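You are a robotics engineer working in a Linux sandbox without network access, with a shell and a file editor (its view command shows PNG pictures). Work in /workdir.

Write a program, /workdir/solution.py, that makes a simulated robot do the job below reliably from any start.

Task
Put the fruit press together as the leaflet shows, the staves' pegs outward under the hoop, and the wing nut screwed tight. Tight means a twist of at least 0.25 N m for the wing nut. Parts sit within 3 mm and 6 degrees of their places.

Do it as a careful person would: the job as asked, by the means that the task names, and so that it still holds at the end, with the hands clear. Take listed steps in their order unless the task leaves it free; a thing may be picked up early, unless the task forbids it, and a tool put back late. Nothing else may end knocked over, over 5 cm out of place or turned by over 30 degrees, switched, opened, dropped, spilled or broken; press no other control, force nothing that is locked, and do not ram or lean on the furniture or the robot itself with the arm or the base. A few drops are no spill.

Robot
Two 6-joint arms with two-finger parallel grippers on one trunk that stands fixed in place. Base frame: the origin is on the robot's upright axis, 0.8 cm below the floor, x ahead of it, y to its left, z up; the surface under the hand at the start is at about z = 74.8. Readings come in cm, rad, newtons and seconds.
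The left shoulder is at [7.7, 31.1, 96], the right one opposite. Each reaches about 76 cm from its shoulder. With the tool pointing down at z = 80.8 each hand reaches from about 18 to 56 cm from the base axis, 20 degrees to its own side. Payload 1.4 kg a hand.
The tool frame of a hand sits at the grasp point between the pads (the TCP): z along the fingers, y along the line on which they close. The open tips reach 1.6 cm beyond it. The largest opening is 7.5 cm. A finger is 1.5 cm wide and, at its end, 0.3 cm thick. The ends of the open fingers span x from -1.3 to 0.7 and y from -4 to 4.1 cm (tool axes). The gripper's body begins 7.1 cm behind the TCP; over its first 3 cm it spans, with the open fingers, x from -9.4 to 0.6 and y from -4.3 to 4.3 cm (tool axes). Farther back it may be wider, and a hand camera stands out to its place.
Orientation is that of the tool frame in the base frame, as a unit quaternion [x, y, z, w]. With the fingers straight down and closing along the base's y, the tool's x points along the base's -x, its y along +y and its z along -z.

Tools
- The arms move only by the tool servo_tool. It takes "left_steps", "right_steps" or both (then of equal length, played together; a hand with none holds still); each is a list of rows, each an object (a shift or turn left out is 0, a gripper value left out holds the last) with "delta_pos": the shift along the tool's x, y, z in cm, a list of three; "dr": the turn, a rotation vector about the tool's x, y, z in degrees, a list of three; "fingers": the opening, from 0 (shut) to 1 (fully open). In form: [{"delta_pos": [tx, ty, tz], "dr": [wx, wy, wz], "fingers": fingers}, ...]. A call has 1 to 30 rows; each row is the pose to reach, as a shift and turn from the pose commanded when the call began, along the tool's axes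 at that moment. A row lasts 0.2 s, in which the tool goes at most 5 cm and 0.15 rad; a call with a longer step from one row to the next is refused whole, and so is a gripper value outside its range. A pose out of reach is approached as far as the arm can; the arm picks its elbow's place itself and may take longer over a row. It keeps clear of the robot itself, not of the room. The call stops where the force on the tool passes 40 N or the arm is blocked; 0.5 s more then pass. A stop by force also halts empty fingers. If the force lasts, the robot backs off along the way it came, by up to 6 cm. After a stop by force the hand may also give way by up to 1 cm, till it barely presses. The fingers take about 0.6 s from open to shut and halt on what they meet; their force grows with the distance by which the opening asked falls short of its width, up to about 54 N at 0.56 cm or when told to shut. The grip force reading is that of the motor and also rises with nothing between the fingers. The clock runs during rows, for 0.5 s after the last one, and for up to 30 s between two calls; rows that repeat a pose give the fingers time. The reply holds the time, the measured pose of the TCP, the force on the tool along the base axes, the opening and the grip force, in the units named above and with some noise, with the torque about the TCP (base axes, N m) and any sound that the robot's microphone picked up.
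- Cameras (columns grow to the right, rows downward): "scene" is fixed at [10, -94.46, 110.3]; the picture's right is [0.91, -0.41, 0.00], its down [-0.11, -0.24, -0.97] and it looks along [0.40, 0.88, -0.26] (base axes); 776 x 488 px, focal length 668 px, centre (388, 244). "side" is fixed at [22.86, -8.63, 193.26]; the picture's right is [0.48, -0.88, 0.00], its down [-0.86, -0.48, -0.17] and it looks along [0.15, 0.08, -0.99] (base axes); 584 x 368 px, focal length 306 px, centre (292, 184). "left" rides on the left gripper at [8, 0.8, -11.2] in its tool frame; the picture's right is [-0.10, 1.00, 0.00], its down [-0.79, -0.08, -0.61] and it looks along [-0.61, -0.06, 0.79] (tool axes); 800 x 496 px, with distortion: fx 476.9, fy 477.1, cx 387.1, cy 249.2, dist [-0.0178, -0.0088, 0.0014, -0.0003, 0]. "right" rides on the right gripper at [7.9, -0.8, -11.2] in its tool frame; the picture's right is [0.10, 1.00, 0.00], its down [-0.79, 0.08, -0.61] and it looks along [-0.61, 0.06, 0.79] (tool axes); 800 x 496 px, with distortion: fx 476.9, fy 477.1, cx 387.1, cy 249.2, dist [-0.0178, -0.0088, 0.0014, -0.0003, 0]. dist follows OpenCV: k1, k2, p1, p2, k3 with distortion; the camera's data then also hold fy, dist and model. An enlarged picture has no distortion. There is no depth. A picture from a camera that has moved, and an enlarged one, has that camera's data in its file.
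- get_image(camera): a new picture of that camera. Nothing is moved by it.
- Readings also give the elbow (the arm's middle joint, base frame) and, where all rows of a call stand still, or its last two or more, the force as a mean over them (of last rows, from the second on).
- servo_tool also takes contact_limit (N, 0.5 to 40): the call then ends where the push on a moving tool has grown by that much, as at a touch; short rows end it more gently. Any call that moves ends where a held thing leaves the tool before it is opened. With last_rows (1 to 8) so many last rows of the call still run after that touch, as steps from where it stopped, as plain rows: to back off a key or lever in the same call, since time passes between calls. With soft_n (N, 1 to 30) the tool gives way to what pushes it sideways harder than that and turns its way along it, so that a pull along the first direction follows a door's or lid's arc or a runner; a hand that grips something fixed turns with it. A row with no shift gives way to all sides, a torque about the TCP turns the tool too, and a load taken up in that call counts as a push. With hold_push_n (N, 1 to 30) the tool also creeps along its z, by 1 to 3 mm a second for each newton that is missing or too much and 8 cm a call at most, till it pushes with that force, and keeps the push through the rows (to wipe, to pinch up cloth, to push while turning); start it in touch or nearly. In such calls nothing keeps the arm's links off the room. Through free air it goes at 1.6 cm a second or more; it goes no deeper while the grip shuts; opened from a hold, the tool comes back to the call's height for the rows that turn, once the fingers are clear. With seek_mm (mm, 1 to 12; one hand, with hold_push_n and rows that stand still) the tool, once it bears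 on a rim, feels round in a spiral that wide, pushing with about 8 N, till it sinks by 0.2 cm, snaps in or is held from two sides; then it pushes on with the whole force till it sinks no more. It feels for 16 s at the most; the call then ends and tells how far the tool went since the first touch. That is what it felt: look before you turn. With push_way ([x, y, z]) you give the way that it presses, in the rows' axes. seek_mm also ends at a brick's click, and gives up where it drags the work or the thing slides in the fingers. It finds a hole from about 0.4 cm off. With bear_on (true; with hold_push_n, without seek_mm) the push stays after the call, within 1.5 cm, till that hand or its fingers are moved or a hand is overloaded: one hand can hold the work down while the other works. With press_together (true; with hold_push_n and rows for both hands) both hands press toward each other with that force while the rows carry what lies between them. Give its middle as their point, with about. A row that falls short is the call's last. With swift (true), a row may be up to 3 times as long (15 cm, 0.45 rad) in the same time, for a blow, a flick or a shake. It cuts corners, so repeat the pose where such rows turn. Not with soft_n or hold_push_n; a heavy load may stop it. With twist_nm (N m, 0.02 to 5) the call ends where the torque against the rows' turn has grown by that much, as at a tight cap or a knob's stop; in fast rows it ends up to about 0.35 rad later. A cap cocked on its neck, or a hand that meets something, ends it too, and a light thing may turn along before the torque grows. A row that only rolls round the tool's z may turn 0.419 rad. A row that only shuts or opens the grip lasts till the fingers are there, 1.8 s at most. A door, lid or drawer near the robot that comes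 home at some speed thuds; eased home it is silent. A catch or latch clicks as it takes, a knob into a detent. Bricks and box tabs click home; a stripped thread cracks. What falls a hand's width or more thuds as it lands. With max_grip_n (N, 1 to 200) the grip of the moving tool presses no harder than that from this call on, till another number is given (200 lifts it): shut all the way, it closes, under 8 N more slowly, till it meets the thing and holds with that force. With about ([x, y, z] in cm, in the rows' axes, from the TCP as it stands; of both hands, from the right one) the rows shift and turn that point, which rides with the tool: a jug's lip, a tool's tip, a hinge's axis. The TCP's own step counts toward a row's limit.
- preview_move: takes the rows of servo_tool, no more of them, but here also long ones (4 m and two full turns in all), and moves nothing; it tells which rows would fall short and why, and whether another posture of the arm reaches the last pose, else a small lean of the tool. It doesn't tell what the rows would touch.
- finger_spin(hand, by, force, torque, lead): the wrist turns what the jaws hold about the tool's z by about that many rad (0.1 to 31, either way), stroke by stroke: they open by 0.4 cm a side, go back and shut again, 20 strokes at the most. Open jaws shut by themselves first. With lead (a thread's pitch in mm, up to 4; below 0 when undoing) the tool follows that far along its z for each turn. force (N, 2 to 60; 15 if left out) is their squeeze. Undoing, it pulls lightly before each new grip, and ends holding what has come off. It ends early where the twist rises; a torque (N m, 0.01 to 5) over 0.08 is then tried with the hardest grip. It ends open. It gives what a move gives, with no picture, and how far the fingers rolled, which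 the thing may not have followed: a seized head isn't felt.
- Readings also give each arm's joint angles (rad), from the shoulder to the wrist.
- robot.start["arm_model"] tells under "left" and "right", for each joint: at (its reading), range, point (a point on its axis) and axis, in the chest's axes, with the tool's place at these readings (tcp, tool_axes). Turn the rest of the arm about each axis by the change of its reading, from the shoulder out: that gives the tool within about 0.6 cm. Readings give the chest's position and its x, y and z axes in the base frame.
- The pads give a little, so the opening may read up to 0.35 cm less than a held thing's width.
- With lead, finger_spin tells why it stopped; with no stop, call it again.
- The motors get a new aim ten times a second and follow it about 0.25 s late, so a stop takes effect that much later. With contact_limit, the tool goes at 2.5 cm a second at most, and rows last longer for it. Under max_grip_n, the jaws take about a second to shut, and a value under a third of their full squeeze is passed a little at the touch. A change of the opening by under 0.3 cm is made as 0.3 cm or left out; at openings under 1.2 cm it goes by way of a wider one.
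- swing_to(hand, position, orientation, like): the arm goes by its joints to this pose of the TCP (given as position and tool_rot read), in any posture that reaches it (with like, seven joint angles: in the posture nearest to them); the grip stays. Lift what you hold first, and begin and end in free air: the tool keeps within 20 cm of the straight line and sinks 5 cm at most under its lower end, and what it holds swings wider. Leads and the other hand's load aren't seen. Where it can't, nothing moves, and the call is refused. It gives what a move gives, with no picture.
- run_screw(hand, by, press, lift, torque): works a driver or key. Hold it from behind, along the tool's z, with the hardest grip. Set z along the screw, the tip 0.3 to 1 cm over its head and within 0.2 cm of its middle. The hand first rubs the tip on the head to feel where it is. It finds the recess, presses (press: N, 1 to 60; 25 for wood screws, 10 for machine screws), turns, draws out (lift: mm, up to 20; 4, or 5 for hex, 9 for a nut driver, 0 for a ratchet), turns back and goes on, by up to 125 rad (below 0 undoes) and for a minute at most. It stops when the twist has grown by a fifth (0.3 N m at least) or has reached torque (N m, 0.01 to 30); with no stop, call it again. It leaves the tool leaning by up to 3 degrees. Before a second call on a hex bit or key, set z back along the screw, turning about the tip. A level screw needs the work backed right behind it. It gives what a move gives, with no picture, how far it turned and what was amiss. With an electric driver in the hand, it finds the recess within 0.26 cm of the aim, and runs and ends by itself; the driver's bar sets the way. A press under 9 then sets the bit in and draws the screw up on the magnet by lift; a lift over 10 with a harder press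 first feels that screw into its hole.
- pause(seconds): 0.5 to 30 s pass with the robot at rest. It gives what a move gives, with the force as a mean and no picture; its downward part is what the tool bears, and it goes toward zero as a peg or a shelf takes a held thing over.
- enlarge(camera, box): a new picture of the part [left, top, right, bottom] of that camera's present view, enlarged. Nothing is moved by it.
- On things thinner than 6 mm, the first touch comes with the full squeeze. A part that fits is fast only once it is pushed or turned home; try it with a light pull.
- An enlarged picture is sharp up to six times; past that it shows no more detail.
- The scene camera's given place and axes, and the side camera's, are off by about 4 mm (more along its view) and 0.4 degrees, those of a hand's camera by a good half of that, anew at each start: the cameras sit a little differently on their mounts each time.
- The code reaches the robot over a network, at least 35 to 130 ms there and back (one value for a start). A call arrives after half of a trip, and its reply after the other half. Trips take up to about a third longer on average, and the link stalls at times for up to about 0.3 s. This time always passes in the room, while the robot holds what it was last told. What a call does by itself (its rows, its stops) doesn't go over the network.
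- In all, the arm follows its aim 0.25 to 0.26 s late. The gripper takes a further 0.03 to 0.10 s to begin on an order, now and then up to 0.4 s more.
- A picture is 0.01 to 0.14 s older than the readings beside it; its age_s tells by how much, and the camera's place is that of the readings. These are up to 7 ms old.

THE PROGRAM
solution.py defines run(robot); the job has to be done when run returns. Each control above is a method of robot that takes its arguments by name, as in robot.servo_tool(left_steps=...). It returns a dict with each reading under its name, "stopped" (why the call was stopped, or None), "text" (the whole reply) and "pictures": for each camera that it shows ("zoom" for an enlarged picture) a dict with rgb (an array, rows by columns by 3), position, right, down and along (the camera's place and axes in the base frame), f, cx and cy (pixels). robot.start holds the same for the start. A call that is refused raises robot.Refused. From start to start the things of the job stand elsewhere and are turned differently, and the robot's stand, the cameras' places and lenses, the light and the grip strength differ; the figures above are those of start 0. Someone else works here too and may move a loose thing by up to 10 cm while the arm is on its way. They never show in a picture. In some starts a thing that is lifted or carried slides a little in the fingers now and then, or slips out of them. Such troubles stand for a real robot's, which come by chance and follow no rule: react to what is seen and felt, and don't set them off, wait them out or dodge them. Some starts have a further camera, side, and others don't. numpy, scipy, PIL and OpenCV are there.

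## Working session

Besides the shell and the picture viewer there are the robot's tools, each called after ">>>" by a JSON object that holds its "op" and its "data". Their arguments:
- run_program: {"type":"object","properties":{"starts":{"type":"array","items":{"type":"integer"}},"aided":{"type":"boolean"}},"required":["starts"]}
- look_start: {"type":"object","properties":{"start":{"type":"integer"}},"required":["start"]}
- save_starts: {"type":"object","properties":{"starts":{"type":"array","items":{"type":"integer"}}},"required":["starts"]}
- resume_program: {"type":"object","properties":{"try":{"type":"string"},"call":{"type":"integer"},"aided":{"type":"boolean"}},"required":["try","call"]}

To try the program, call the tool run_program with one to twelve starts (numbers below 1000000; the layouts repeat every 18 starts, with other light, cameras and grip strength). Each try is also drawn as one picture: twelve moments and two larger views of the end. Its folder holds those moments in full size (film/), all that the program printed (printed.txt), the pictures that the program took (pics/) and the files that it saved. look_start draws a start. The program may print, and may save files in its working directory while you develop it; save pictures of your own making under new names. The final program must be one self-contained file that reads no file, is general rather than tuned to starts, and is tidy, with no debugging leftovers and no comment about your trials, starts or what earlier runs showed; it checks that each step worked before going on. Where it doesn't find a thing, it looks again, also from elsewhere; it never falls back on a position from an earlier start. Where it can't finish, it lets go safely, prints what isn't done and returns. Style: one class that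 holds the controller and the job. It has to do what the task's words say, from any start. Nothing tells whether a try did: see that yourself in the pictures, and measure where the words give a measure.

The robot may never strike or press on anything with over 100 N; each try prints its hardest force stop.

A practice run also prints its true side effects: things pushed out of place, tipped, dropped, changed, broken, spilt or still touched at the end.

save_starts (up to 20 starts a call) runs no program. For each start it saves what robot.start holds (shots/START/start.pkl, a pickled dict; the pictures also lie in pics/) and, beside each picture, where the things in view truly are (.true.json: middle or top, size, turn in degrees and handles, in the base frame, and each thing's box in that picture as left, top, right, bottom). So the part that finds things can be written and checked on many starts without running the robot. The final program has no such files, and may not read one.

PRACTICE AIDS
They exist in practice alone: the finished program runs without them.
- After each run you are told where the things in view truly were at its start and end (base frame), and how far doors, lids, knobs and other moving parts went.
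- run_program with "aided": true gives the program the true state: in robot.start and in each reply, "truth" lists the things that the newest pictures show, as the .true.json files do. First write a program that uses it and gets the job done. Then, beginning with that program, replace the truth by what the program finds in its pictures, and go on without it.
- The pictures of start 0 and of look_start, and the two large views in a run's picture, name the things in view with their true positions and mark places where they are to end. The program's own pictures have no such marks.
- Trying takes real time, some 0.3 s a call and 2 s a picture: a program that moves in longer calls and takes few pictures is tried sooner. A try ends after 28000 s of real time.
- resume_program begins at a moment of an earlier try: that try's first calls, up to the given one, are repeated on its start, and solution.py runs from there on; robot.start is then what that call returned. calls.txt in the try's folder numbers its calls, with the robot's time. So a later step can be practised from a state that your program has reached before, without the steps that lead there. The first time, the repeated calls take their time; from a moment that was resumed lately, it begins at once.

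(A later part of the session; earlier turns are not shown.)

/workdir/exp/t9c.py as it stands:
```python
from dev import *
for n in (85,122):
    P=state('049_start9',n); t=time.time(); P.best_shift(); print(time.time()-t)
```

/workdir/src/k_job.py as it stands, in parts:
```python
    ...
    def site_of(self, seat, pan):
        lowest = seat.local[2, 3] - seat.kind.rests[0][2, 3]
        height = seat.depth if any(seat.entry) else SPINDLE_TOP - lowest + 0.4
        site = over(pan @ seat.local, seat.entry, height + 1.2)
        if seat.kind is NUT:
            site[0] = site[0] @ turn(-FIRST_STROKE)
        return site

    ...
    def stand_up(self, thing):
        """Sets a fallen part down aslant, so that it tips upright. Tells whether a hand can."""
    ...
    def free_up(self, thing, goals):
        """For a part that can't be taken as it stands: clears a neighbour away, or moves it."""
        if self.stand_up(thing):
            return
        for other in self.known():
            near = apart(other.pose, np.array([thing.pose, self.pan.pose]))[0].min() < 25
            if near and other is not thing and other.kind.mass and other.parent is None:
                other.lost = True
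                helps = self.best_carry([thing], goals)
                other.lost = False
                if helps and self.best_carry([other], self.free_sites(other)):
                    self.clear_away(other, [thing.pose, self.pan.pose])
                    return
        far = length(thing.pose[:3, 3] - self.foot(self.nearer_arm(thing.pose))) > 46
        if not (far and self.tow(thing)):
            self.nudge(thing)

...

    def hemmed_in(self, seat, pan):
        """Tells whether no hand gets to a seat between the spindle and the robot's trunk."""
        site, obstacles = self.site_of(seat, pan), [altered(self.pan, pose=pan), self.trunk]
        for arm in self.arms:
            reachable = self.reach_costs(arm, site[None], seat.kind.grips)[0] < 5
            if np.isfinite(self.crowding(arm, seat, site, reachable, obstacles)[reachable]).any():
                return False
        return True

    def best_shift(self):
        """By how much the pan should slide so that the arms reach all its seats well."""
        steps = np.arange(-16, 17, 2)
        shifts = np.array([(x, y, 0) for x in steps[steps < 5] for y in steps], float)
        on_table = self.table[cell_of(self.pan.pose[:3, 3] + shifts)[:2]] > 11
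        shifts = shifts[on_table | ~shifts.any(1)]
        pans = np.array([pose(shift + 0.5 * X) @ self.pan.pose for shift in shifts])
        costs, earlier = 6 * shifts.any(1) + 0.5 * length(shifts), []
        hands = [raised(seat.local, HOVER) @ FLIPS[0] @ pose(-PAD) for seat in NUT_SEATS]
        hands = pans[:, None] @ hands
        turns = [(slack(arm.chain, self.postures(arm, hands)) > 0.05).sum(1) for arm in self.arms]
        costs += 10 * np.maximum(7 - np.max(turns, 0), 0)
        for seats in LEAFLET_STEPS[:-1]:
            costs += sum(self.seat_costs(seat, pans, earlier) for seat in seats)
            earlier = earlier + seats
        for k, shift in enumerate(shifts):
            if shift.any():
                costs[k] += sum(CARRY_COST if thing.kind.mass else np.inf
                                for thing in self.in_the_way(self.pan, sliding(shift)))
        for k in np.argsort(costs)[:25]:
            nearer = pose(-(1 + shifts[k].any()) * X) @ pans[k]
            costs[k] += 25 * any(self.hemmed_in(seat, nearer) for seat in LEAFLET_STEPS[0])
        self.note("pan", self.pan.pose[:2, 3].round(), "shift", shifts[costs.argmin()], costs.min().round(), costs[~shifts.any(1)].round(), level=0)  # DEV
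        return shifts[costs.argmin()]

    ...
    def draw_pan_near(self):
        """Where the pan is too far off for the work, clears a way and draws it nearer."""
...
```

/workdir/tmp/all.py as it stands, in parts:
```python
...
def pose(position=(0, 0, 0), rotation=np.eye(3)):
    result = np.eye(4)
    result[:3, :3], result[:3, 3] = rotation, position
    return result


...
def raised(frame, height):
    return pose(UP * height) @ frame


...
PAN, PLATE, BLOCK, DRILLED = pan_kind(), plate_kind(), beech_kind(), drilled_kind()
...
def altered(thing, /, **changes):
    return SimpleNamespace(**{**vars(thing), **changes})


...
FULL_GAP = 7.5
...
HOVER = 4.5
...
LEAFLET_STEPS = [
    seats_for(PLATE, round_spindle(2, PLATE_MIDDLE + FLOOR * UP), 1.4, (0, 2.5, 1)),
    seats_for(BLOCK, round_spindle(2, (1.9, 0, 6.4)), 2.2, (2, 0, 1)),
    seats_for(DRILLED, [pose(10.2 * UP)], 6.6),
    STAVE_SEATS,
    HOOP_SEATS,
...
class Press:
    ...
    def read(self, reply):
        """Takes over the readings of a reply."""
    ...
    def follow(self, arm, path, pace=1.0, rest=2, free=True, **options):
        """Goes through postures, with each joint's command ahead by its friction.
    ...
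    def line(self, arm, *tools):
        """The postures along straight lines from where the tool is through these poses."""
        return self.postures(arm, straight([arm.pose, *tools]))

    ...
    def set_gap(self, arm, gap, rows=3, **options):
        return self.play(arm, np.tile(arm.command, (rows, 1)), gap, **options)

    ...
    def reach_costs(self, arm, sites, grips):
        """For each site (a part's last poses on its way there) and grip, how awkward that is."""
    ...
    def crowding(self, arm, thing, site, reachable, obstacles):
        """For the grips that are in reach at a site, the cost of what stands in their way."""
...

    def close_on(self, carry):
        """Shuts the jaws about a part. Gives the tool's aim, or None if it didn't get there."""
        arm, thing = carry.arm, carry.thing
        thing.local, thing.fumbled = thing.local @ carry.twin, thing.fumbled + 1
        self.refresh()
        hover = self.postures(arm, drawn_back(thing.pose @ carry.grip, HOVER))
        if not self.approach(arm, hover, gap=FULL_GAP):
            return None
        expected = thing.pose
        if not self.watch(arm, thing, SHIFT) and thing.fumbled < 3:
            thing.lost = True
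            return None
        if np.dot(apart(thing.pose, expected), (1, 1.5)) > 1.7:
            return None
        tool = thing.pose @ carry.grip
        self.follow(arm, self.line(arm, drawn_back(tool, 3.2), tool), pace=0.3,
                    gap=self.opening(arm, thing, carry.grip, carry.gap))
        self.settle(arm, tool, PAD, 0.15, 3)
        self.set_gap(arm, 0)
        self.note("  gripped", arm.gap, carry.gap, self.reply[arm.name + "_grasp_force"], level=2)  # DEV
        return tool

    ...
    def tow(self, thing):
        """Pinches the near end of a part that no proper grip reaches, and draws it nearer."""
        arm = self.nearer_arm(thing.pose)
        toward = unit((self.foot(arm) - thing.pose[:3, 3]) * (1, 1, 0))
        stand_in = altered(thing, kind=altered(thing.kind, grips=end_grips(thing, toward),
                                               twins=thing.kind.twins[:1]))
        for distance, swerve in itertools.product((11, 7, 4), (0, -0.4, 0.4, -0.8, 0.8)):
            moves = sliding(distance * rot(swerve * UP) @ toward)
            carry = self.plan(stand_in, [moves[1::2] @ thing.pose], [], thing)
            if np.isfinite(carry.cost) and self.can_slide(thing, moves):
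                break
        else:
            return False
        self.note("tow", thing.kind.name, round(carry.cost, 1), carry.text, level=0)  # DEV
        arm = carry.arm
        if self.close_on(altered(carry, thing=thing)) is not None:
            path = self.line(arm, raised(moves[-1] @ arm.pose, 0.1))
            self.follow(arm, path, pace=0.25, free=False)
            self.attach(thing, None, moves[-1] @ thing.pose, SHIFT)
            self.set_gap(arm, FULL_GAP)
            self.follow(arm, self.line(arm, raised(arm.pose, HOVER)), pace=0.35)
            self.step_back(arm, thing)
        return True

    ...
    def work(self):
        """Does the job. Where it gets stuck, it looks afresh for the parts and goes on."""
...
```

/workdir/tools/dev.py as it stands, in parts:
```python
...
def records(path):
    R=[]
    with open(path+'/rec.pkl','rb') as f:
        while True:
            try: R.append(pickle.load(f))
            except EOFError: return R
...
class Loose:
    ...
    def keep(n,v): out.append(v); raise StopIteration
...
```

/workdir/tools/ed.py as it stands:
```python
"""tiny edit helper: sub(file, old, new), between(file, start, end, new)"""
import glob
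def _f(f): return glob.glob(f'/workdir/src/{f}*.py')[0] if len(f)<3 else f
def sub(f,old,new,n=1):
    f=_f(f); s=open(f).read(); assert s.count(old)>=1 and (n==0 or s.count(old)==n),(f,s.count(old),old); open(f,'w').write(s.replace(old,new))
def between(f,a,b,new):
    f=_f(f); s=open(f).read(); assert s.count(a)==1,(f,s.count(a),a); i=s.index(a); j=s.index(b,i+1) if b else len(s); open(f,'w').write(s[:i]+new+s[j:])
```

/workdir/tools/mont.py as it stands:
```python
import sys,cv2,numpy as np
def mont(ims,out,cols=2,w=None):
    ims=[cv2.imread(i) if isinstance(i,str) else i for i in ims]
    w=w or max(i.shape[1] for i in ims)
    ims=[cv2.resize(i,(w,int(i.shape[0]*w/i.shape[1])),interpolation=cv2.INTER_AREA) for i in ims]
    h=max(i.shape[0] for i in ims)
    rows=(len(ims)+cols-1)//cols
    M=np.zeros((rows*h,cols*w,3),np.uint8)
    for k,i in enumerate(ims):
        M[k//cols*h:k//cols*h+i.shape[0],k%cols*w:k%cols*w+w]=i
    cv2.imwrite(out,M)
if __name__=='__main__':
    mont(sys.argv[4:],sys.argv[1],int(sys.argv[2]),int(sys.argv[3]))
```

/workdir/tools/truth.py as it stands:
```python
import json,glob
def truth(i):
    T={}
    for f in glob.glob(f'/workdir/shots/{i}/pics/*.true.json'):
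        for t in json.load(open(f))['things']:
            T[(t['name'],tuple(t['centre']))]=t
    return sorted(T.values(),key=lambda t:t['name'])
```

```bash
cd /workdir; cat > tmp/e.py <<'E'
from ed import *
between('k','    def hemmed_in(self','    def best_shift(self):','''    def hemmed_in(self, pan):
        """Tells whether the spindle and the trunk keep both hands from a half plate's seat."""
        def has_way(arm, seat):
            site, obstacles = self.site_of(seat, pan), [altered(self.pan, pose=pan), self.trunk]
            handy = self.reach_costs(arm, site[None], PLATE.grips)[0] < 5
            return np.isfinite(self.crowding(arm, seat, site, handy, obstacles)[handy]).any()

        return not all(any(has_way(arm, seat) for arm in self.arms) for seat in LEAFLET_STEPS[0])

''')
sub('k','''            nearer = pose(-(1 + shifts[k].any()) * X) @ pans[k]
            costs[k] += 25 * any(self.hemmed_in(seat, nearer) for seat in LEAFLET_STEPS[0])
''','''            costs[k] += 25 * any(self.hemmed_in(pose(shifts[k] - nearer * X) @ self.pan.pose)
                                 for nearer in (0, 0.4 + shifts[k].any()))
''')
sub('k','''        if self.stand_up(thing):
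            return
''','''        if thing.kind is PLATE and self.hemmed_in(self.pan.pose):
            self.draw_pan_near()
            return
        if self.stand_up(thing):
            return
''')
E
./py tmp/e.py; grep -n -A14 "def hemmed_in" src/k_job.py; ./py exp/t9c.py; cat res exp/r2.py; cat tools/devtail.py; ./lg 049_start227 220 | grep -B8 -A12 "STOPPED" | head -60
```

```text
158:    def hemmed_in(self, pan):
159-        """Tells whether the spindle and the trunk keep both hands from a half plate's seat."""
160-        def has_way(arm, seat):
161-            site, obstacles = self.site_of(seat, pan), [altered(self.pan, pose=pan), self.trunk]
162-            handy = self.reach_costs(arm, site[None], PLATE.grips)[0] < 5
163-            return np.isfinite(self.crowding(arm, seat, site, handy, obstacles)[handy]).any()
164-
165-        return not all(any(has_way(arm, seat) for arm in self.arms) for seat in LEAFLET_STEPS[0])
166-
167-    def best_shift(self):
168-        """By how much the pan should slide so that the arms reach all its seats well."""
169-        steps = np.arange(-16, 17, 2)
170-        shifts = np.array([(x, y, 0) for x in steps[steps < 5] for y in steps], float)
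171-        on_table = self.table[cell_of(self.pan.pose[:3, 3] + shifts)[:2]] > 11
172-        shifts = shifts[on_table | ~shifts.any(1)]
pan [49. -7.] shift [-14.  -2.   0.] 46.0 [206.]
6.460093259811401
pan [ 36. -10.] shift [ 4. -4.  0.] 46.0 [57.]
4.849416017532349
#!/bin/bash
# res folder n [exp]  |  res  (normal)
if [ -z "$1" ]; then : > /workdir/tmp/resume.txt; /workdir/build; else echo "RESUME $1 $2" > /workdir/tmp/resume.txt; /workdir/build ${3:-exp/r1.py}; fi
def resumed(P):
    for t in P.things: t.mended=getattr(t,'mended',0)
    P.survey=P.draw_pan_near=lambda:None
    P.work()

# ---------------- development hooks
import sys,os,pickle,time,copy
sys.path.insert(0,'/workdir/tools')
np.set_printoptions(precision=3,suppress=True,linewidth=200)
exec(open('/workdir/tools/devfun.py').read())
_log=open('log.txt','a'); _n=[0]; _tr=[]; _T0=time.time()
def _note(s,*a,level=1):
    line='[%d|%d|%d] '%(s.reply['t'],s.robot.n,_n[0])+' '.join(str(x) for x in a)
    print(line,file=_log,flush=True)
    if level==0 and not any(w in line for w in('torque grew','held thing left','] drag','  found','mended hoop',' shift ')): print(line[:110] if 'Traceback' not in line and 'Error' not in line else line)
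def _debug(s,v):
    os.makedirs('dbg',exist_ok=True); _n[0]+=1
    cv2.imwrite('dbg/%03d.jpg'%_n[0],overlay(s,v),[cv2.IMWRITE_JPEG_QUALITY,80])
def _trace(s,arm,chunk):
    r=s.reply; h=arm.name
    with open('trace.pkl','ab') as f: pickle.dump(dict(h=h,t=r['t'],chunk=chunk,q=arm.joints,F=r.get(h+'_mean force') or r[h+'_contact_force'],M=r[h+'_moment'],w=r[h+'_width'],g=r[h+'_grasp_force'],load=arm.load.kind.name if arm.load else None),f)
Press.note=_note; Press.debug=_debug; Press.trace=_trace; Press.keep=lambda s,*a:None
class Rec:
    """records all replies so that a run can be replayed offline, or fast-forwarded on resume"""
    def __init__(s,robot,replay=None,upto=0):
        s.r=robot; s.n=0; s.Refused=robot.Refused if robot else KeyError; s.old=open(replay,'rb') if replay else None; s.upto=upto
        s.f=open('rec.pkl','wb') if robot else None
        s.start=s.load()[2] if replay else robot.start; s.save('start',{},s.start); s.truth=s.start.get('truth')
    def load(s):
        n,k,r=pickle.load(s.old)
        if isinstance(r,dict):
            for p in r.get('pictures',{}).values(): p['rgb']=cv2.imdecode(p['rgb'],1)
        return n,k,r
    def save(s,n,k,r):
        if not s.f: return
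        if isinstance(r,dict): r={**r,'pictures':{c:{**p,'rgb':cv2.imencode('.png',np.asarray(p['rgb']))[1]} for c,p in (r.get('pictures') or {}).items()}}
        pickle.dump((n,k,r),s.f); s.f.flush()
    def __getattr__(s,name):
        def f(**k):
            if time.time()-_T0>4500: raise TimeoutError('watchdog')
            if s.old and s.n<s.upto:
                n,k0,r=s.load(); assert n==name,(s.n,n,name)
            else:
                try: r=getattr(s.r,name)(**k)
                except s.Refused as e: r=str(e)
            s.n+=1; s.save(name,k,r)
            if isinstance(r,str): raise s.Refused(r)
            return r
        return f
def run(robot):
    P=Press(Rec(robot))
    try: (experiment if 'experiment' in globals() else Press.work)(P)
    except Exception:
        import traceback; P.note(traceback.format_exc()[-500:],level=0)
    finally: P.note('END real',round(time.time()-_T0),'cpu',round(time.process_time()),level=0)
_KINDS=[PAN,PLATE,BLOCK,DRILLED,STAVE,HOOP,DISC,NUT,RACK,LEAFLET]
class _Pk(pickle.Pickler):
    def persistent_id(s,o): return next((k.name for k in _KINDS if k is o),None) if type(o) is SimpleNamespace else None
class _Up(pickle.Unpickler):
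    def persistent_load(s,n): return next(k for k in _KINDS if k.name==n)
def _keep(s,name,extra=None):
    if name=='survey': return
    if name=='look': extra=[altered(v,drawing=None) for v in extra]
    os.makedirs('st',exist_ok=True)
    with open('st/%d.pkl'%s.robot.n,'wb') as f: _Pk(f).dump(({k:v for k,v in vars(s).items() if k!='robot' and not callable(v)},extra))
    s.note('CHECKPOINT',name,s.robot.n)
Press.keep=_keep
def resume(P,path):
    d,extra=_Up(open(path,'rb')).load(); vars(P).update(d); return extra
if 'RESUME' in open('/workdir/tmp/resume.txt').read():
    def run(robot):
        _,folder,n=open('/workdir/tmp/resume.txt').read().split()
        R=Rec(robot); R.n=int(n); now=R.start
        R.start=Rec(None,'/workdir/runs/%s/rec.pkl'%folder).start; R.f.seek(0); R.f.truncate(); R.save('start',{},R.start)
        P=Press(R); P.extra=resume(P,'/workdir/runs/%s/st/%s.pkl'%(folder,n))
        print('resumed',[np.subtract(now[h+'_position'],P.reply[h+'_position']).round(2) for h in('left','right')] if 'left_position' in now else 'pic')
        try: resumed(P)
        except Exception:
            import traceback; P.note(traceback.format_exc()[-500:],level=0)
        finally: P.note('END real',round(time.time()-_T0),'cpu',round(time.process_time()),level=0)
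[419|253|173]   poked [0.06 0.15 0.21] [-8.5, -1.1, 3.7]
[424|254|173]   poked [0.04 0.44 0.36] [-10.2, -0.7, 4.4]
[429|255|173]   poked [ 0.01 -0.33 -0.47] [10.1, 1.5, -3.9]
[431|256|173] LOOK FOR drilled block [ 74. -27.   1.] 0
[441|264|178] CHECKPOINT look 264
[441|264|182]   found [ 75.  -28.1   1.8] [ 0.01 -0.    1.  ] [0.78 0.89]
[441|264|182] tow drilled block 8.3 [('r', [75.0, -28.0], 55, 4.862903276807135), ('r', [64.0, -28.0], 55, 4.862903276807135)]
[448|266|183]   refit drilled block 0.61 0.68 [ 0.1  0.  -0.   0.1  0.5 -0.1]
[454|269|184] STOPPED stopped in row 1 (right hand): the force on the tool passed its limit at 40 N (the readings are from after the stop); the commanded pose is now the measured one [] [ 0.02  1.21  1.02 -0.11  1.59  0.
[461|272|184] swing right
[466|274|184] LOOK FOR drilled block [ 64. -29.   1.] 0
[476|282|189] CHECKPOINT look 282
[476|282|193]   found [ 66.4 -29.4   1.8] [0.01 0.   1.  ] [0.91 1.08]
[476|282|193] plan drilled block 7.5 [('r', [66.0, -29.0], 50, 3.4), ('r', [41.0, -15.0], 50, 3.4)]
[491|289|195]   in hand [ 0.01 -0.01  0.02  0.07  0.35 -0.22]
[495|291|196]   in hand [ 0.04 -0.03 -0.02  0.2   0.4  -0.02]
[500|296|199]   try 0 aim [0. 0.] hover [0.01 0.07 7.  ] -> [-0.19  0.12  5.47 -0.36  0.32  0.51] [-0.2, -0.4, 2.3]
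[503|297|199]   down 0 [ 0.1  -0.08 -0.05  0.09 -0.25 -0.4 ] [-3.1, 0.2, 7.3]
[508|303|202]   LEFT drilled block [ 0.1  -0.03 -0.02  0.56 -0.07 -0.3 ]
[508|303|202] CHECKPOINT before stave 303
[508|303|202] plan stave 6.2 [('r', [31.0, 7.0], 0, 1.0), ('r', [46.0, -12.0], 0, 1.0)]
--
[1382|855|383]   stroke 3.14 [  0.12  -0.05  15.18   0.08  -0.41 -32.71] J6 1.58 [5.5, 0.9, 1.5] [0.23, -0.05, 0.12] 2.64
[1387|861|386] nut [ -0.01  -0.02  15.     0.66   0.04 -32.23] False
[1405|868|387]   stroke 3.14 [  0.11  -0.02  15.09  -1.07   0.19 147.84] J6 1.56 [4.3, 0.2, 1.8] [0.27, -0.22, 0.12] 2.64
[1410|874|390] nut [ -0.01  -0.02  14.92   0.06  -0.79 148.24] False
[1429|881|391]   stroke 3.14 [  0.12  -0.06  14.99  -0.13  -1.01 -29.6 ] J6 1.53 [5.0, 0.7, -0.2] [0.14, -0.25, 0.11] 2.64
[1433|887|394] nut [ -0.01  -0.01  14.83   0.48   0.14 -29.04] False
[1462|896|395]   stroke 3.14 [  0.11  -0.03  14.91  -0.73   0.25 150.87] J6 1.51 [4.9, 1.6, -0.6] [0.12, -0.1, 0.11] 2.64
[1466|902|398] nut [ -0.01  -0.01  14.74   0.13  -0.77 151.32] False
[1489|910|399] STOPPED stopped in row 6 (right hand): the torque grew by the amount asked; the commanded pose is now the measured one [] [0.38 0.59 1.43 1.09 1.61 0.45]
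[1489|910|399]   stroke 3.14 [ 0.03 -0.07 14.77 -0.23 -0.35 36.02] J6 0.45 [-0.6, -0.2, -2.0] [-0.12, -0.04, -0.07] 2.64
[1491|911|399]   tighten 0.447 0.016 [-1.4, -1.4, -0.8] [0.18, -0.04, 0.12] 2.64
[1492|912|399]   tighten 0.449 0.033 [-1.0, -0.4, 0.8] [0.14, 0.0, 0.14] 2.64
[1493|913|399]   tighten 0.449 0.051 [-0.6, -1.0, -0.6] [0.19, -0.04, 0.35] 2.64
[1494|914|399]   tighten 0.45 0.067 [-1.7, -2.3, 0.2] [0.19, -0.05, 0.52] 2.64
[1495|915|399]   tighten 0.452 0.085 [0.8, -0.4, -0.4] [0.3, -0.04, 0.6] 2.64
[1497|916|399]   tighten 0.453 0.101 [3.1, 1.3, 1.2] [0.24, -0.02, 0.75] 2.64
[1502|922|402] nut [-0.   -0.02 14.69  0.39  0.26 36.73] True
[1502|922|402] CHECKPOINT after screw_nut 922
[1502|922|402] swing right
[1506|924|402] CHECKPOINT end 924
[1506|924|402] END real 1951 cpu 138
```

```bash
cd /workdir; cat > exp/x7.py <<'E'
from dev import *
R=records('runs/049_start227')
for i in range(265,273):
    n,k,r=R[i]
    rows=k.get('right_steps')
    print(i,n,len(rows) if rows else '',rows and rows[0].get('fingers'),rows and np.round(rows[-1]['delta_pos'],2),r.get('right_position'),r.get('right_contact_force'),r.get('right_width'),r.get('stopped'))
E
./py exp/x7.py; python3 tools/mont.py tmp/a.jpg 2 800 runs/049_start227/dbg/{183,184}.jpg
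```

```text
265 servo_tool 14 1.0 [-8.48  0.24 19.84] [72.96, -28.76, 82.15] [-11.1, 0.0, 2.7] 7.48 None
266 get_image  None None None None None None
267 servo_tool 10 0.9683871035742847 [ 4.08 -0.36  2.41] [72.87, -29.25, 77.28] [-9.5, 0.4, 2.5] 7.48 None
268 servo_tool 4 None [-0.05  0.38  0.01] [73.08, -29.2, 77.6] [-10.0, -0.7, 2.4] 7.48 None
269 servo_tool 3 0.0 [0. 0. 0.] [73.98, -28.95, 78.89] [2.6, -0.4, -0.3] 3.28 stopped in row 1 (right hand): the force on the tool passed its limit at 40 N (the readings are from after the stop); the commanded pose is now the measured one
270 servo_tool 16 None [ 3.83 -0.8  -9.92] [62.92, -29.31, 78.9] [6.9, 0.8, -2.6] 3.28 None
271 servo_tool 3 1.0 [-0. -0.  0.] [62.68, -29.33, 78.63] [4.6, 0.5, -2.1] 7.51 None
272 servo_tool 9 None [-4.08  0.21 -2.39] [62.16, -29.31, 82.24] [-0.3, 1.3, -3.0] 7.51 None
```

View /workdir/tmp/a.jpg

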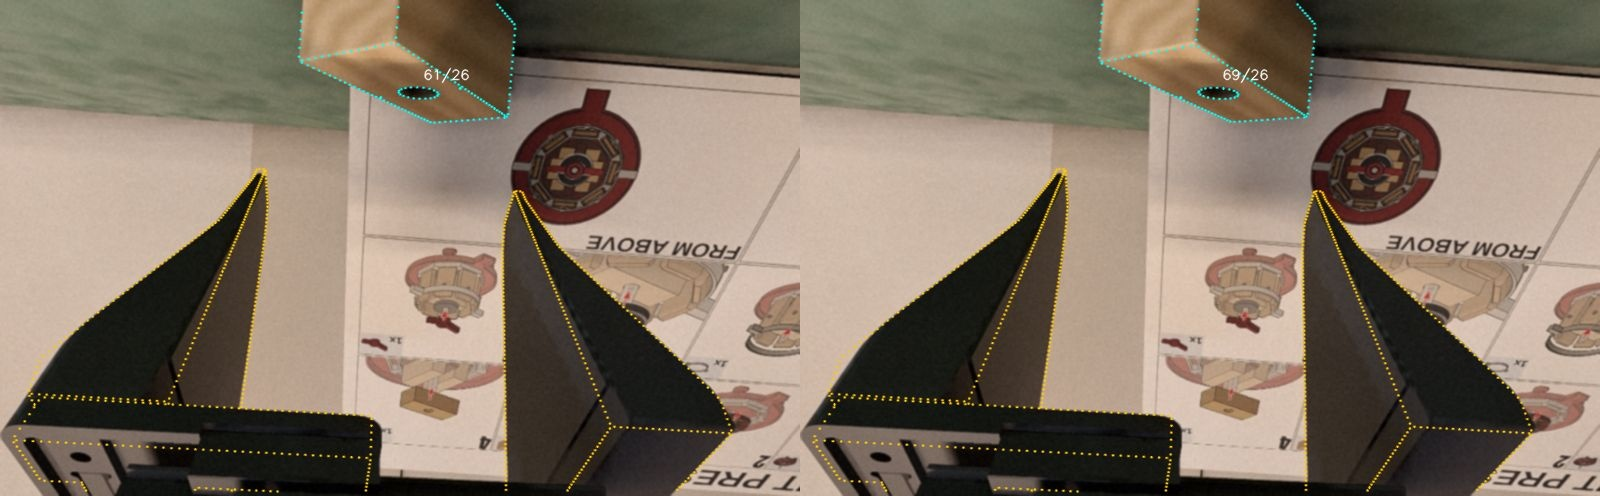

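```bash
cd /workdir; cat > tmp/e.py <<'E'
from ed import *
sub('j','def close_on(self, carry):','def close_on(self, carry, **options):')
sub('j','''        self.set_gap(arm, 0)
''','''        self.set_gap(arm, 0, **options)
''')
sub('j','if self.close_on(altered(carry, thing=thing)) is not None:','if self.close_on(altered(carry, thing=thing), max_grip_n=18) is not None:')
sub('j','''            self.set_gap(arm, FULL_GAP)
            self.follow(arm, self.line(arm, raised(arm.pose, HOVER)), pace=0.35)''','''            self.set_gap(arm, FULL_GAP, max_grip_n=200)
            self.follow(arm, self.line(arm, raised(arm.pose, HOVER)), pace=0.35)''')
E
./py tmp/e.py; cat > exp/r4.py <<'E'
def resumed(P):
    P.survey=P.draw_pan_near=lambda:None
    stop=open('/workdir/tmp/until.txt').read().strip(); keep=P.keep
    def k(name,*a):
        keep(name,*a)
        if name=='before '+stop: raise TimeoutError('until')
    P.keep=k
    try: P.work()
    except TimeoutError as e: print('reached',e)
E
echo "beech block" > tmp/until.txt; ./res 049_start3002 137 exp/r4.py
```

```text
2672 lines
```

>>> {"op": "resume_program", "data": {"try": "049_start3002", "call": 137}}

```text
start 3002: the program ran to its end; ended at 419 s after 104 calls; force stops 0; side effects: none; picture: runs/050_start3002/film.png
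truly, at the start (base frame, cm): press pan middle [42.1, 5.0, 81.9], turned 100.0 degrees; oak stave middle [33.5, 49.0, 79.4], turned 178.0 degrees; oak stave middle [40.3, 19.3, 79.4], turned 51.0 degrees; oak stave middle [39.3, 50.9, 79.4], turned 63.0 degrees; oak stave middle [24.7, 18.8, 79.4], turned -25.0 degrees; oak stave middle [23.0, 39.0, 79.4], turned -89.0 degrees; oak stave middle [35.6, 35.9, 79.8], turned -83.0 degrees; oak stave middle [58.1, 7.2, 79.4], turned -8.0 degrees; oak stave middle [27.4, 48.6, 79.4], turned -166.0 degrees; steel hoop middle [50.2, 37.2, 75.2], turned 95.0 degrees; half plate middle [34.0, -19.1, 76.2], turned 95.0 degrees; beech block middle [59.2, -24.4, 76.4], turned -12.0 degrees; half plate middle [48.7, -28.7, 76.2], turned -31.0 degrees; beech block middle [55.8, -38.2, 76.4], turned -113.0 degrees; drilled block middle [45.1, -41.4, 76.2], turned 29.0 degrees; iron disc middle [59.6, -12.1, 75.0], turned -99.0 degrees
truly, at the end (base frame, cm): press pan middle [36.5, 0.3, 81.9], turned 80.0 degrees; oak stave middle [33.5, 49.0, 79.4], turned 178.0 degrees; oak stave middle [40.3, 19.3, 79.4], turned 51.0 degrees; oak stave middle [39.3, 50.9, 79.4], turned 63.0 degrees; oak stave middle [24.7, 18.8, 79.4], turned -25.0 degrees; oak stave middle [23.0, 39.0, 79.4], turned -89.0 degrees; oak stave middle [35.6, 35.9, 79.8], turned -83.0 degrees; oak stave middle [58.1, 7.2, 79.4], turned -8.0 degrees; oak stave middle [27.4, 48.6, 79.4], turned -166.0 degrees; steel hoop middle [50.2, 37.2, 75.2], turned 95.0 degrees; half plate middle [37.6, 0.0, 79.2], turned -100.0 degrees; beech block middle [59.2, -24.4, 76.4], turned -12.0 degrees; half plate middle [32.7, 0.9, 79.2], turned 81.0 degrees; beech block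 middle [55.8, -38.2, 76.4], turned -113.0 degrees; drilled block middle [45.1, -41.4, 76.2], turned 29.0 degrees; iron disc middle [59.6, -12.1, 75.0], turned -99.0 degrees
resumed [array([0.01, 0.  , 0.01]), array([ 0.02, -0.01,  0.  ])]
[256|137|0] LOOK FOR half plate [45. -9.  3.] 0
reached until
[418|241|39] END real 306 cpu 14
```

```bash
cd /workdir; ./lg 050_start3002 200; ./res 049_start9 174 exp/r4.py
```

```text
[256|137|0] CHECKPOINT after <lambda> 137
[256|137|0] CHECKPOINT after <lambda> 137
[256|137|0] LOOK FOR half plate [45. -9.  3.] 0
[266|145|5] CHECKPOINT look 145
[266|145|9]   found [ 43.  -17.    2.6] [ 0.01 -0.97 -0.23] [0.89 1.06]
[266|145|9] CHECKPOINT before half plate 145
[266|145|9] plan half plate 9.5 [('r', [34.0, -19.0], 0, 1.4), ('r', [37.0, -31.0], 0, 1.4), ('r', [37.0, -31.0], 0, 1.4), ('r', [37.0, -0.0], 0, 1.4)]
[283|151|11]   in hand [ 0.04 -0.03  0.   -0.16 -0.   -0.32]
[288|153|12]   in hand [ 0.04 -0.02 -0.01  0.04  1.06 -0.19]
[296|159|13] plan half plate 5.1 [('r', [37.0, -31.0], 1, 1.4), ('r', [37.0, -0.0], 0, 1.4)]
[311|167|15]   in hand [ 0.05  0.   -0.1  -0.12  0.18 -0.26]
[315|169|16]   in hand [ 0.   -0.02  0.13 -0.09 -1.84 -0.35]
[325|176|19]   try 0 aim [0. 0.] hover [-0.03 -0.02  1.79] -> [ 0.11 -0.11  0.86 -0.09 -0.05  0.18] [1.0, 0.1, 1.5]
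[326|177|19]   down 0 [-0.07  0.02 -0.08 -0.08 -0.18  0.06] [1.6, -0.1, 4.2]
[331|183|22]   LEFT half plate [-0.08  0.04 -0.04 -0.58 -0.23  0.05]
[331|183|22] plan half plate 19.9 [('r', [43.0, -17.0], 13, 1.4), ('r', [37.0, -22.0], 0, 1.4), ('r', [37.0, -22.0], 40, 1.4), ('r', [41.0, -25.0], 50, 1.4), ('r', [41.0, -25.0], 10, 1.4), ('r', [33.0
[344|191|24]   in hand [ 0.15  0.    0.03 -0.24  0.32  0.4 ]
[346|193|25]   in hand [ 0.19 -0.01  0.08 -0.21 -1.77  0.  ]
[355|199|26] plan half plate 14.9 [('r', [37.0, -22.0], 40, 1.4), ('r', [41.0, -25.0], 50, 1.4), ('r', [41.0, -25.0], 10, 1.4), ('r', [33.0, 1.0], 10, 1.4)]
[366|206|28]   in hand [-0.02 -0.02  0.02 -0.2   0.07  0.  ]
[372|209|29]   in hand [-0.03 -0.01  0.05 -0.25 -0.52 -0.03]
[380|215|30] plan half plate 7.0 [('r', [41.0, -25.0], 11, 1.4), ('r', [33.0, 1.0], 10, 1.4)]
[391|222|32]   in hand [ 0.09 -0.01  0.03 -0.32 -0.21 -0.08]
[400|225|33]   in hand [ 0.07 -0.    0.07 -0.34  0.82 -0.05]
[412|234|36]   try 0 aim [0. 0.] hover [0.14 0.12 1.85] -> [-0.02  0.    0.54 -0.06  0.15  0.03] [0.2, 0.5, 0.9]
[413|235|36]   down 0 [-0.01  0.   -0.07  0.15  0.28  0.13] [-0.4, 0.2, 3.9]
[418|241|39]   LEFT half plate [-0.01  0.05 -0.04 -0.63 -0.19  0.23]
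[418|241|39] CHECKPOINT before beech block 241
[418|241|39] END real 306 cpu 14
2672 lines
```

>>> {"op": "resume_program", "data": {"try": "049_start9", "call": 174}}

```text
start 9: the program ran to its end; ended at 436 s after 30 calls; force stops 0; side effects: none; picture: runs/051_start9/film.png
truly, at the start (base frame, cm): press pan middle [47.6, -7.5, 82.2], turned -82.0 degrees; oak stave middle [27.6, 2.1, 79.7], turned 81.0 degrees; oak stave middle [56.0, 7.6, 79.7], turned -1.0 degrees; oak stave middle [57.5, 18.6, 79.7], turned 90.0 degrees; oak stave middle [47.9, 15.2, 79.7], turned 88.0 degrees; oak stave middle [40.2, 43.4, 79.7], turned -146.0 degrees; oak stave middle [25.0, 36.6, 79.7], turned -161.0 degrees; oak stave middle [26.7, 8.5, 79.7], turned 37.0 degrees; oak stave middle [41.0, 37.8, 79.7], turned -36.0 degrees; steel hoop middle [54.0, 33.9, 75.5], turned 101.0 degrees; half plate middle [31.4, -28.4, 76.5], turned 107.0 degrees; beech block middle [40.1, -30.7, 76.7], turned 170.0 degrees; half plate middle [43.3, -50.5, 76.5], turned -45.0 degrees; beech block middle [29.1, -10.6, 76.7], turned -161.0 degrees; drilled block middle [51.4, -24.3, 76.5], turned 180.0 degrees; iron disc middle [56.9, -33.3, 75.3], turned 15.0 degrees
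truly, at the end (base frame, cm): press pan middle [34.0, -9.7, 82.2], turned -100.0 degrees; oak stave middle [27.6, 2.1, 79.7], turned 81.0 degrees; oak stave middle [56.0, 7.6, 79.7], turned -1.0 degrees; oak stave middle [57.5, 18.6, 79.7], turned 90.0 degrees; oak stave middle [47.9, 15.2, 79.7], turned 88.0 degrees; oak stave middle [40.2, 43.4, 79.7], turned -146.0 degrees; oak stave middle [25.0, 36.6, 79.7], turned -161.0 degrees; oak stave middle [26.7, 8.5, 79.7], turned 37.0 degrees; oak stave middle [41.0, 37.8, 79.7], turned -36.0 degrees; steel hoop middle [54.0, 33.9, 75.5], turned 101.0 degrees; half plate middle [34.1, -33.4, 76.5], turned 107.0 degrees; beech block middle [40.1, -30.7, 76.7], turned 170.0 degrees; half plate middle [37.8, -10.3, 79.5], turned -101.0 degrees; beech block middle [47.5, -32.4, 76.7], turned 90.0 degrees; drilled block middle [51.4, -24.3, 76.5], turned 180.0 degrees; iron disc middle [56.9, -33.3, 75.3], turned 15.0 degrees
resumed [array([0.  , 0.  , 0.02]), array([0.02, 0.03, 0.01])]
[330|174|0] LOOK FOR half plate [ 35. -34.   0.] 0
Held up: a half plate won't go into its place.
[365|184|9] LOOK FOR half plate [ 35. -33.   0.] 0
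Held up: a half plate won't go into its place.
[400|194|18] LOOK FOR half plate [ 35. -33.   0.] 0
Held up: a half plate won't go into its place.
Not done: half plate, beech block, drilled block, stave, hoop, disc, wing nut.
[435|204|27] END real 318 cpu 56
```

```bash
cd /workdir; ./lg 051_start9 200 | head -20; grep -n -B2 -A22 "def free_up" src/k_job.py
```

```text
[330|174|0] CHECKPOINT after <lambda> 174
[330|174|0] CHECKPOINT after <lambda> 174
[330|174|0] LOOK FOR half plate [ 35. -34.   0.] 0
[341|182|5] CHECKPOINT look 182
[341|182|9]   found [ 34.8 -33.5   0.9] [ 0. -0.  1.] [0.83 1.4 ]
[341|182|9] CHECKPOINT before half plate 182
[341|182|9] CHECKPOINT stuck 182
[365|184|9] LOOK FOR half plate [ 35. -33.   0.] 0
[375|192|14] CHECKPOINT look 192
[375|192|18]   found [ 34.8 -33.5   0.9] [ 0. -0.  1.] [0.82 1.41]
[375|192|18] CHECKPOINT before half plate 192
[375|192|18] CHECKPOINT stuck 192
[400|194|18] LOOK FOR half plate [ 35. -33.   0.] 0
[411|202|23] CHECKPOINT look 202
[411|202|27]   found [ 34.8 -33.5   0.9] [ 0. -0.  1.] [0.82 1.4 ]
[411|202|27] CHECKPOINT before half plate 202
[411|202|27] CHECKPOINT stuck 202
[435|204|27] CHECKPOINT end 204
[435|204|27] END real 318 cpu 56
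53-        return bool(carry)
54-
55:    def free_up(self, thing, goals):
56-        """For a part that can't be taken as it stands: clears a neighbour away, or moves it."""
57-        if thing.kind is PLATE and self.hemmed_in(self.pan.pose):
58-            self.draw_pan_near()
59-            return
60-        if self.stand_up(thing):
61-            return
62-        for other in self.known():
63-            near = apart(other.pose, np.array([thing.pose, self.pan.pose]))[0].min() < 25
64-            if near and other is not thing and other.kind.mass and other.parent is None:
65-                other.lost = True
66-                helps = self.best_carry([thing], goals)
67-                other.lost = False
68-                if helps and self.best_carry([other], self.free_sites(other)):
69-                    self.clear_away(other, [thing.pose, self.pan.pose])
70-                    return
71-        far = length(thing.pose[:3, 3] - self.foot(self.nearer_arm(thing.pose))) > 46
72-        if not (far and self.tow(thing)):
73-            self.nudge(thing)
74-
75-    def mend_hoop(self):
76-        """Rights a hoop that is on the staves, but off centre or above the pegs. Tells if so."""
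77-        hoop, seat = self.of_kind(HOOP)[0], HOOP_SEATS[0]
```

```bash
cd /workdir; python3 - <<'E'
s=open('exp/r4.py').read().replace("P.survey=P.draw_pan_near=lambda:None","P.survey=lambda:None; P.draw_pan_near=lambda:delattr(P,'draw_pan_near')")
open('exp/r4.py','w').write(s)
E
./res 049_start9 174 exp/r4.py
```

```text
2672 lines
```

>>> {"op": "resume_program", "data": {"try": "049_start9", "call": 174}}

```text
start 9: the program ran to its end; ended at 510 s after 103 calls; force stops 0; side effects: none; picture: runs/052_start9/film.png
truly, at the start (base frame, cm): press pan middle [47.6, -7.5, 82.2], turned -82.0 degrees; oak stave middle [27.6, 2.1, 79.7], turned 81.0 degrees; oak stave middle [56.0, 7.6, 79.7], turned -1.0 degrees; oak stave middle [57.5, 18.6, 79.7], turned 90.0 degrees; oak stave middle [47.9, 15.2, 79.7], turned 88.0 degrees; oak stave middle [40.2, 43.4, 79.7], turned -146.0 degrees; oak stave middle [25.0, 36.6, 79.7], turned -161.0 degrees; oak stave middle [26.7, 8.5, 79.7], turned 37.0 degrees; oak stave middle [41.0, 37.8, 79.7], turned -36.0 degrees; steel hoop middle [54.0, 33.9, 75.5], turned 101.0 degrees; half plate middle [31.4, -28.4, 76.5], turned 107.0 degrees; beech block middle [40.1, -30.7, 76.7], turned 170.0 degrees; half plate middle [43.3, -50.5, 76.5], turned -45.0 degrees; beech block middle [29.1, -10.6, 76.7], turned -161.0 degrees; drilled block middle [51.4, -24.3, 76.5], turned 180.0 degrees; iron disc middle [56.9, -33.3, 75.3], turned 15.0 degrees
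truly, at the end (base frame, cm): press pan middle [37.7, -14.1, 82.2], turned -98.0 degrees; oak stave middle [27.6, 2.1, 79.7], turned 81.0 degrees; oak stave middle [56.0, 7.6, 79.7], turned -1.0 degrees; oak stave middle [57.5, 18.6, 79.7], turned 90.0 degrees; oak stave middle [47.9, 15.2, 79.7], turned 88.0 degrees; oak stave middle [40.2, 43.4, 79.7], turned -146.0 degrees; oak stave middle [25.0, 36.6, 79.7], turned -161.0 degrees; oak stave middle [26.7, 8.5, 79.7], turned 37.0 degrees; oak stave middle [41.0, 37.8, 79.7], turned -36.0 degrees; steel hoop middle [54.0, 33.9, 75.5], turned 101.0 degrees; half plate middle [36.6, -13.9, 79.5], turned 82.0 degrees; beech block middle [40.1, -30.7, 76.7], turned 170.0 degrees; half plate middle [41.5, -14.6, 79.5], turned -98.0 degrees; beech block middle [47.5, -32.4, 76.7], turned 90.0 degrees; drilled block middle [51.4, -24.3, 76.5], turned 180.0 degrees; iron disc middle [56.9, -33.3, 75.3], turned 15.0 degrees
resumed [array([0.  , 0.  , 0.02]), array([0.02, 0.03, 0.01])]
[330|174|0] LOOK FOR half plate [ 35. -34.   0.] 0
reached until
[509|277|41] END real 189 cpu 27
```

```bash
cd /workdir; ./lg 052_start9 160 | grep -v CHECK; echo stave > tmp/until.txt; ./res 049_start227 264 exp/r4.py
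```

```text
[330|174|0] LOOK FOR half plate [ 35. -34.   0.] 0
[341|182|9]   found [ 34.8 -33.5   0.9] [ 0. -0.  1.] [0.82 1.4 ]
[341|182|9] pan [ 36. -10.] shift [ 4. -4.  0.] 46.0 [57.]
[341|182|9] plan half plate 4.8 [('r', [38.0, -10.0], 1, 1.4), ('r', [34.0, -47.0], 0, 1.4)]
[365|190|11]   in hand [ 0.02 -0.03  0.01 -0.06  0.11 -0.15]
[369|192|12]   in hand [ 0.02 -0.02  0.    0.2  -0.16 -0.05]
[391|205|14] drag [('r', [36.0, -10.0], 60, 1.2), ('r', [40.0, -14.0], 60, 1.2)]
[394|206|14]   drag 9 [-0.4  0.3  0.1] 1 [-12.0, 6.2, -2.1] 1.1
[396|207|14]   drag 9.7 [-0.6  0.2  0.1] 2 [-13.3, 4.8, -2.9] 1.1
[398|208|14]   drag 10.6 [-0.2  0.1  0.1] 2 [-13.7, 4.9, -1.4] 1.12
[399|209|14]   drag 10.9 [-0.  -0.2  0.1] 1 [-13.6, 6.0, -5.0] 1.1
[421|220|20] pan [ 40. -14.] shift [0. 0. 0.] 37.0 [37.]
[421|220|20] plan half plate 4.7 [('r', [33.0, -47.0], 0, 1.4), ('r', [42.0, -15.0], 0, 1.4)]
[439|226|22]   in hand [-0.09 -0.01  0.06 -0.23 -0.55 -0.09]
[443|228|23]   in hand [-0.1  -0.01  0.08 -0.28 -0.49 -0.11]
[456|237|26]   try 0 aim [0. 0.] hover [-0.   -0.09  1.53] -> [ 0.08  0.18  0.79  0.25  0.11 -0.27] [0.7, -0.5, 2.1]
[458|238|26]   down 0 [-0.01 -0.   -0.    0.14  0.1   0.2 ] [-1.2, -0.8, 2.9]
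[462|244|29]   LEFT half plate [ 0.03  0.01 -0.02  0.68  0.14  0.1 ]
[462|244|29] plan half plate 9.4 [('r', [35.0, -33.0], 30, 1.4), ('r', [37.0, -14.0], 30, 1.4)]
[473|250|31]   in hand [ 0.03 -0.02 -0.04  0.06  0.19 -0.  ]
[477|252|32]   in hand [ 0.04 -0.02 -0.06  0.05 -0.09 -0.06]
[484|258|35]   try 0 aim [0. 0.] hover [-0.01  0.03  1.85] -> [-0.02  0.04  0.78 -0.08 -0.07  0.14] [-1.3, -0.6, 5.5]
[486|259|35]   down 0 [ 0.03  0.06  0.74  0.41 -0.17 -0.17] [-4.8, -2.2, 15.2]
[488|260|35]   down 3 [ 0.13  0.1   0.69  0.17 -0.24 -0.05] [-7.4, 1.8, 20.6]
[490|261|35]   down 6 [ 0.   -0.04  0.65  0.42 -0.33  0.02] [-5.4, -1.6, 20.1]
[503|270|38]   try 1 aim [ 0.01 -0.02] hover [-0.23  0.12  1.95] -> [ 0.11  0.05  0.4  -0.16  0.1  -0.09] [-0.4, -0.1, 1.8]
[504|271|38]   down 0 [-0.04  0.11  0.02  0.41  0.03 -0.02] [-1.3, 1.1, 5.9]
[509|277|41]   LEFT half plate [ 0.01  0.07 -0.02  0.46  0.33  0.4 ]
[509|277|41] END real 189 cpu 27
2672 lines
```

>>> {"op": "resume_program", "data": {"try": "049_start227", "call": 264}}

```text
start 227: the program ran to its end; ended at 524 s after 49 calls; force stops 0; side effects: none; picture: runs/053_start227/film.png
truly, at the start (base frame, cm): press pan middle [47.1, -8.6, 80.6], turned -11.0 degrees; oak stave middle [28.4, 40.1, 78.1], turned 54.0 degrees; oak stave middle [67.3, 4.6, 78.1], turned -93.0 degrees; oak stave middle [31.0, 7.0, 78.1], turned -38.0 degrees; oak stave middle [49.6, 46.0, 78.1], turned -85.0 degrees; oak stave middle [44.0, 42.9, 78.1], turned 109.0 degrees; oak stave middle [27.6, 33.0, 78.1], turned -44.0 degrees; oak stave middle [36.6, 49.0, 78.1], turned 166.0 degrees; oak stave middle [62.4, 0.6, 78.1], turned 122.0 degrees; steel hoop middle [57.3, 26.5, 73.9], turned -179.0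 degrees; half plate middle [45.2, -32.2, 75.0], turned 3.0 degrees; beech block middle [70.4, -9.4, 75.1], turned 153.0 degrees; half plate middle [34.1, -36.0, 75.0], turned 91.0 degrees; beech block middle [43.8, -54.6, 75.1], turned -100.0 degrees; drilled block middle [72.6, -25.5, 74.9], turned 89.0 degrees; iron disc middle [66.3, -44.9, 73.7], turned -149.0 degrees
truly, at the end (base frame, cm): press pan middle [40.9, -16.2, 80.6], turned -15.0 degrees; oak stave middle [28.4, 40.1, 78.1], turned 54.0 degrees; oak stave middle [67.3, 4.6, 78.1], turned -93.0 degrees; oak stave middle [31.0, 7.0, 78.1], turned -38.0 degrees; oak stave middle [49.6, 46.0, 78.1], turned -85.0 degrees; oak stave middle [44.0, 42.9, 78.1], turned 109.0 degrees; oak stave middle [27.6, 33.0, 78.1], turned -44.0 degrees; oak stave middle [36.6, 49.0, 78.1], turned 166.0 degrees; oak stave middle [62.4, 0.6, 78.1], turned 122.0 degrees; steel hoop middle [57.3, 26.5, 73.9], turned -179.0 degrees; half plate middle [41.8, -12.5, 77.9], turned -14.0 degrees; beech block middle [39.4, -14.4, 79.5], turned 165.0 degrees; half plate middle [40.6, -17.4, 77.9], turned 166.0 degrees; beech block middle [43.1, -15.4, 79.5], turned -15.0 degrees; drilled block middle [41.3, -15.0, 83.3], turned -15.0 degrees; iron disc middle [66.3, -44.9, 73.7], turned -149.0 degrees
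resumed [array([-0.02,  0.  , -0.01]), array([0.01, 0.02, 0.01])]
[441|264|0] LOOK FOR drilled block [ 74. -27.   1.] 0
[451|273|9] tow drilled block 7.6 [('r', [75.0, -28.0], 49, 4.863434840874543), ('r', [64.0, -28.0], 49, 4.863
[483|284|10] LOOK FOR drilled block [ 64. -29.   1.] 0
reached until
[523|313|28] END real 391 cpu 10
```

```bash
cd /workdir; cp -r src old/src_c11a; ./res; timeout 560 ./virt_all | grep -c . ; cat tmp/o1.txt tmp/o2.txt | grep -o "^L[0-9]* \|STUCK.*\|Error.*\|SLACK[^ ]*\|NOROUTE[^ ]*\|OTHER[^ ]*\|FAIL" | tr '\n' ' '
```

```text
2663 lines
16
L1  L6  L10  L4  L0  L2  L3  L5  SLACK-0.03(release<_release) SLACK-0.03(travel<approach) L8  L9  L11  L13  L14  L15  L16  L17  
```

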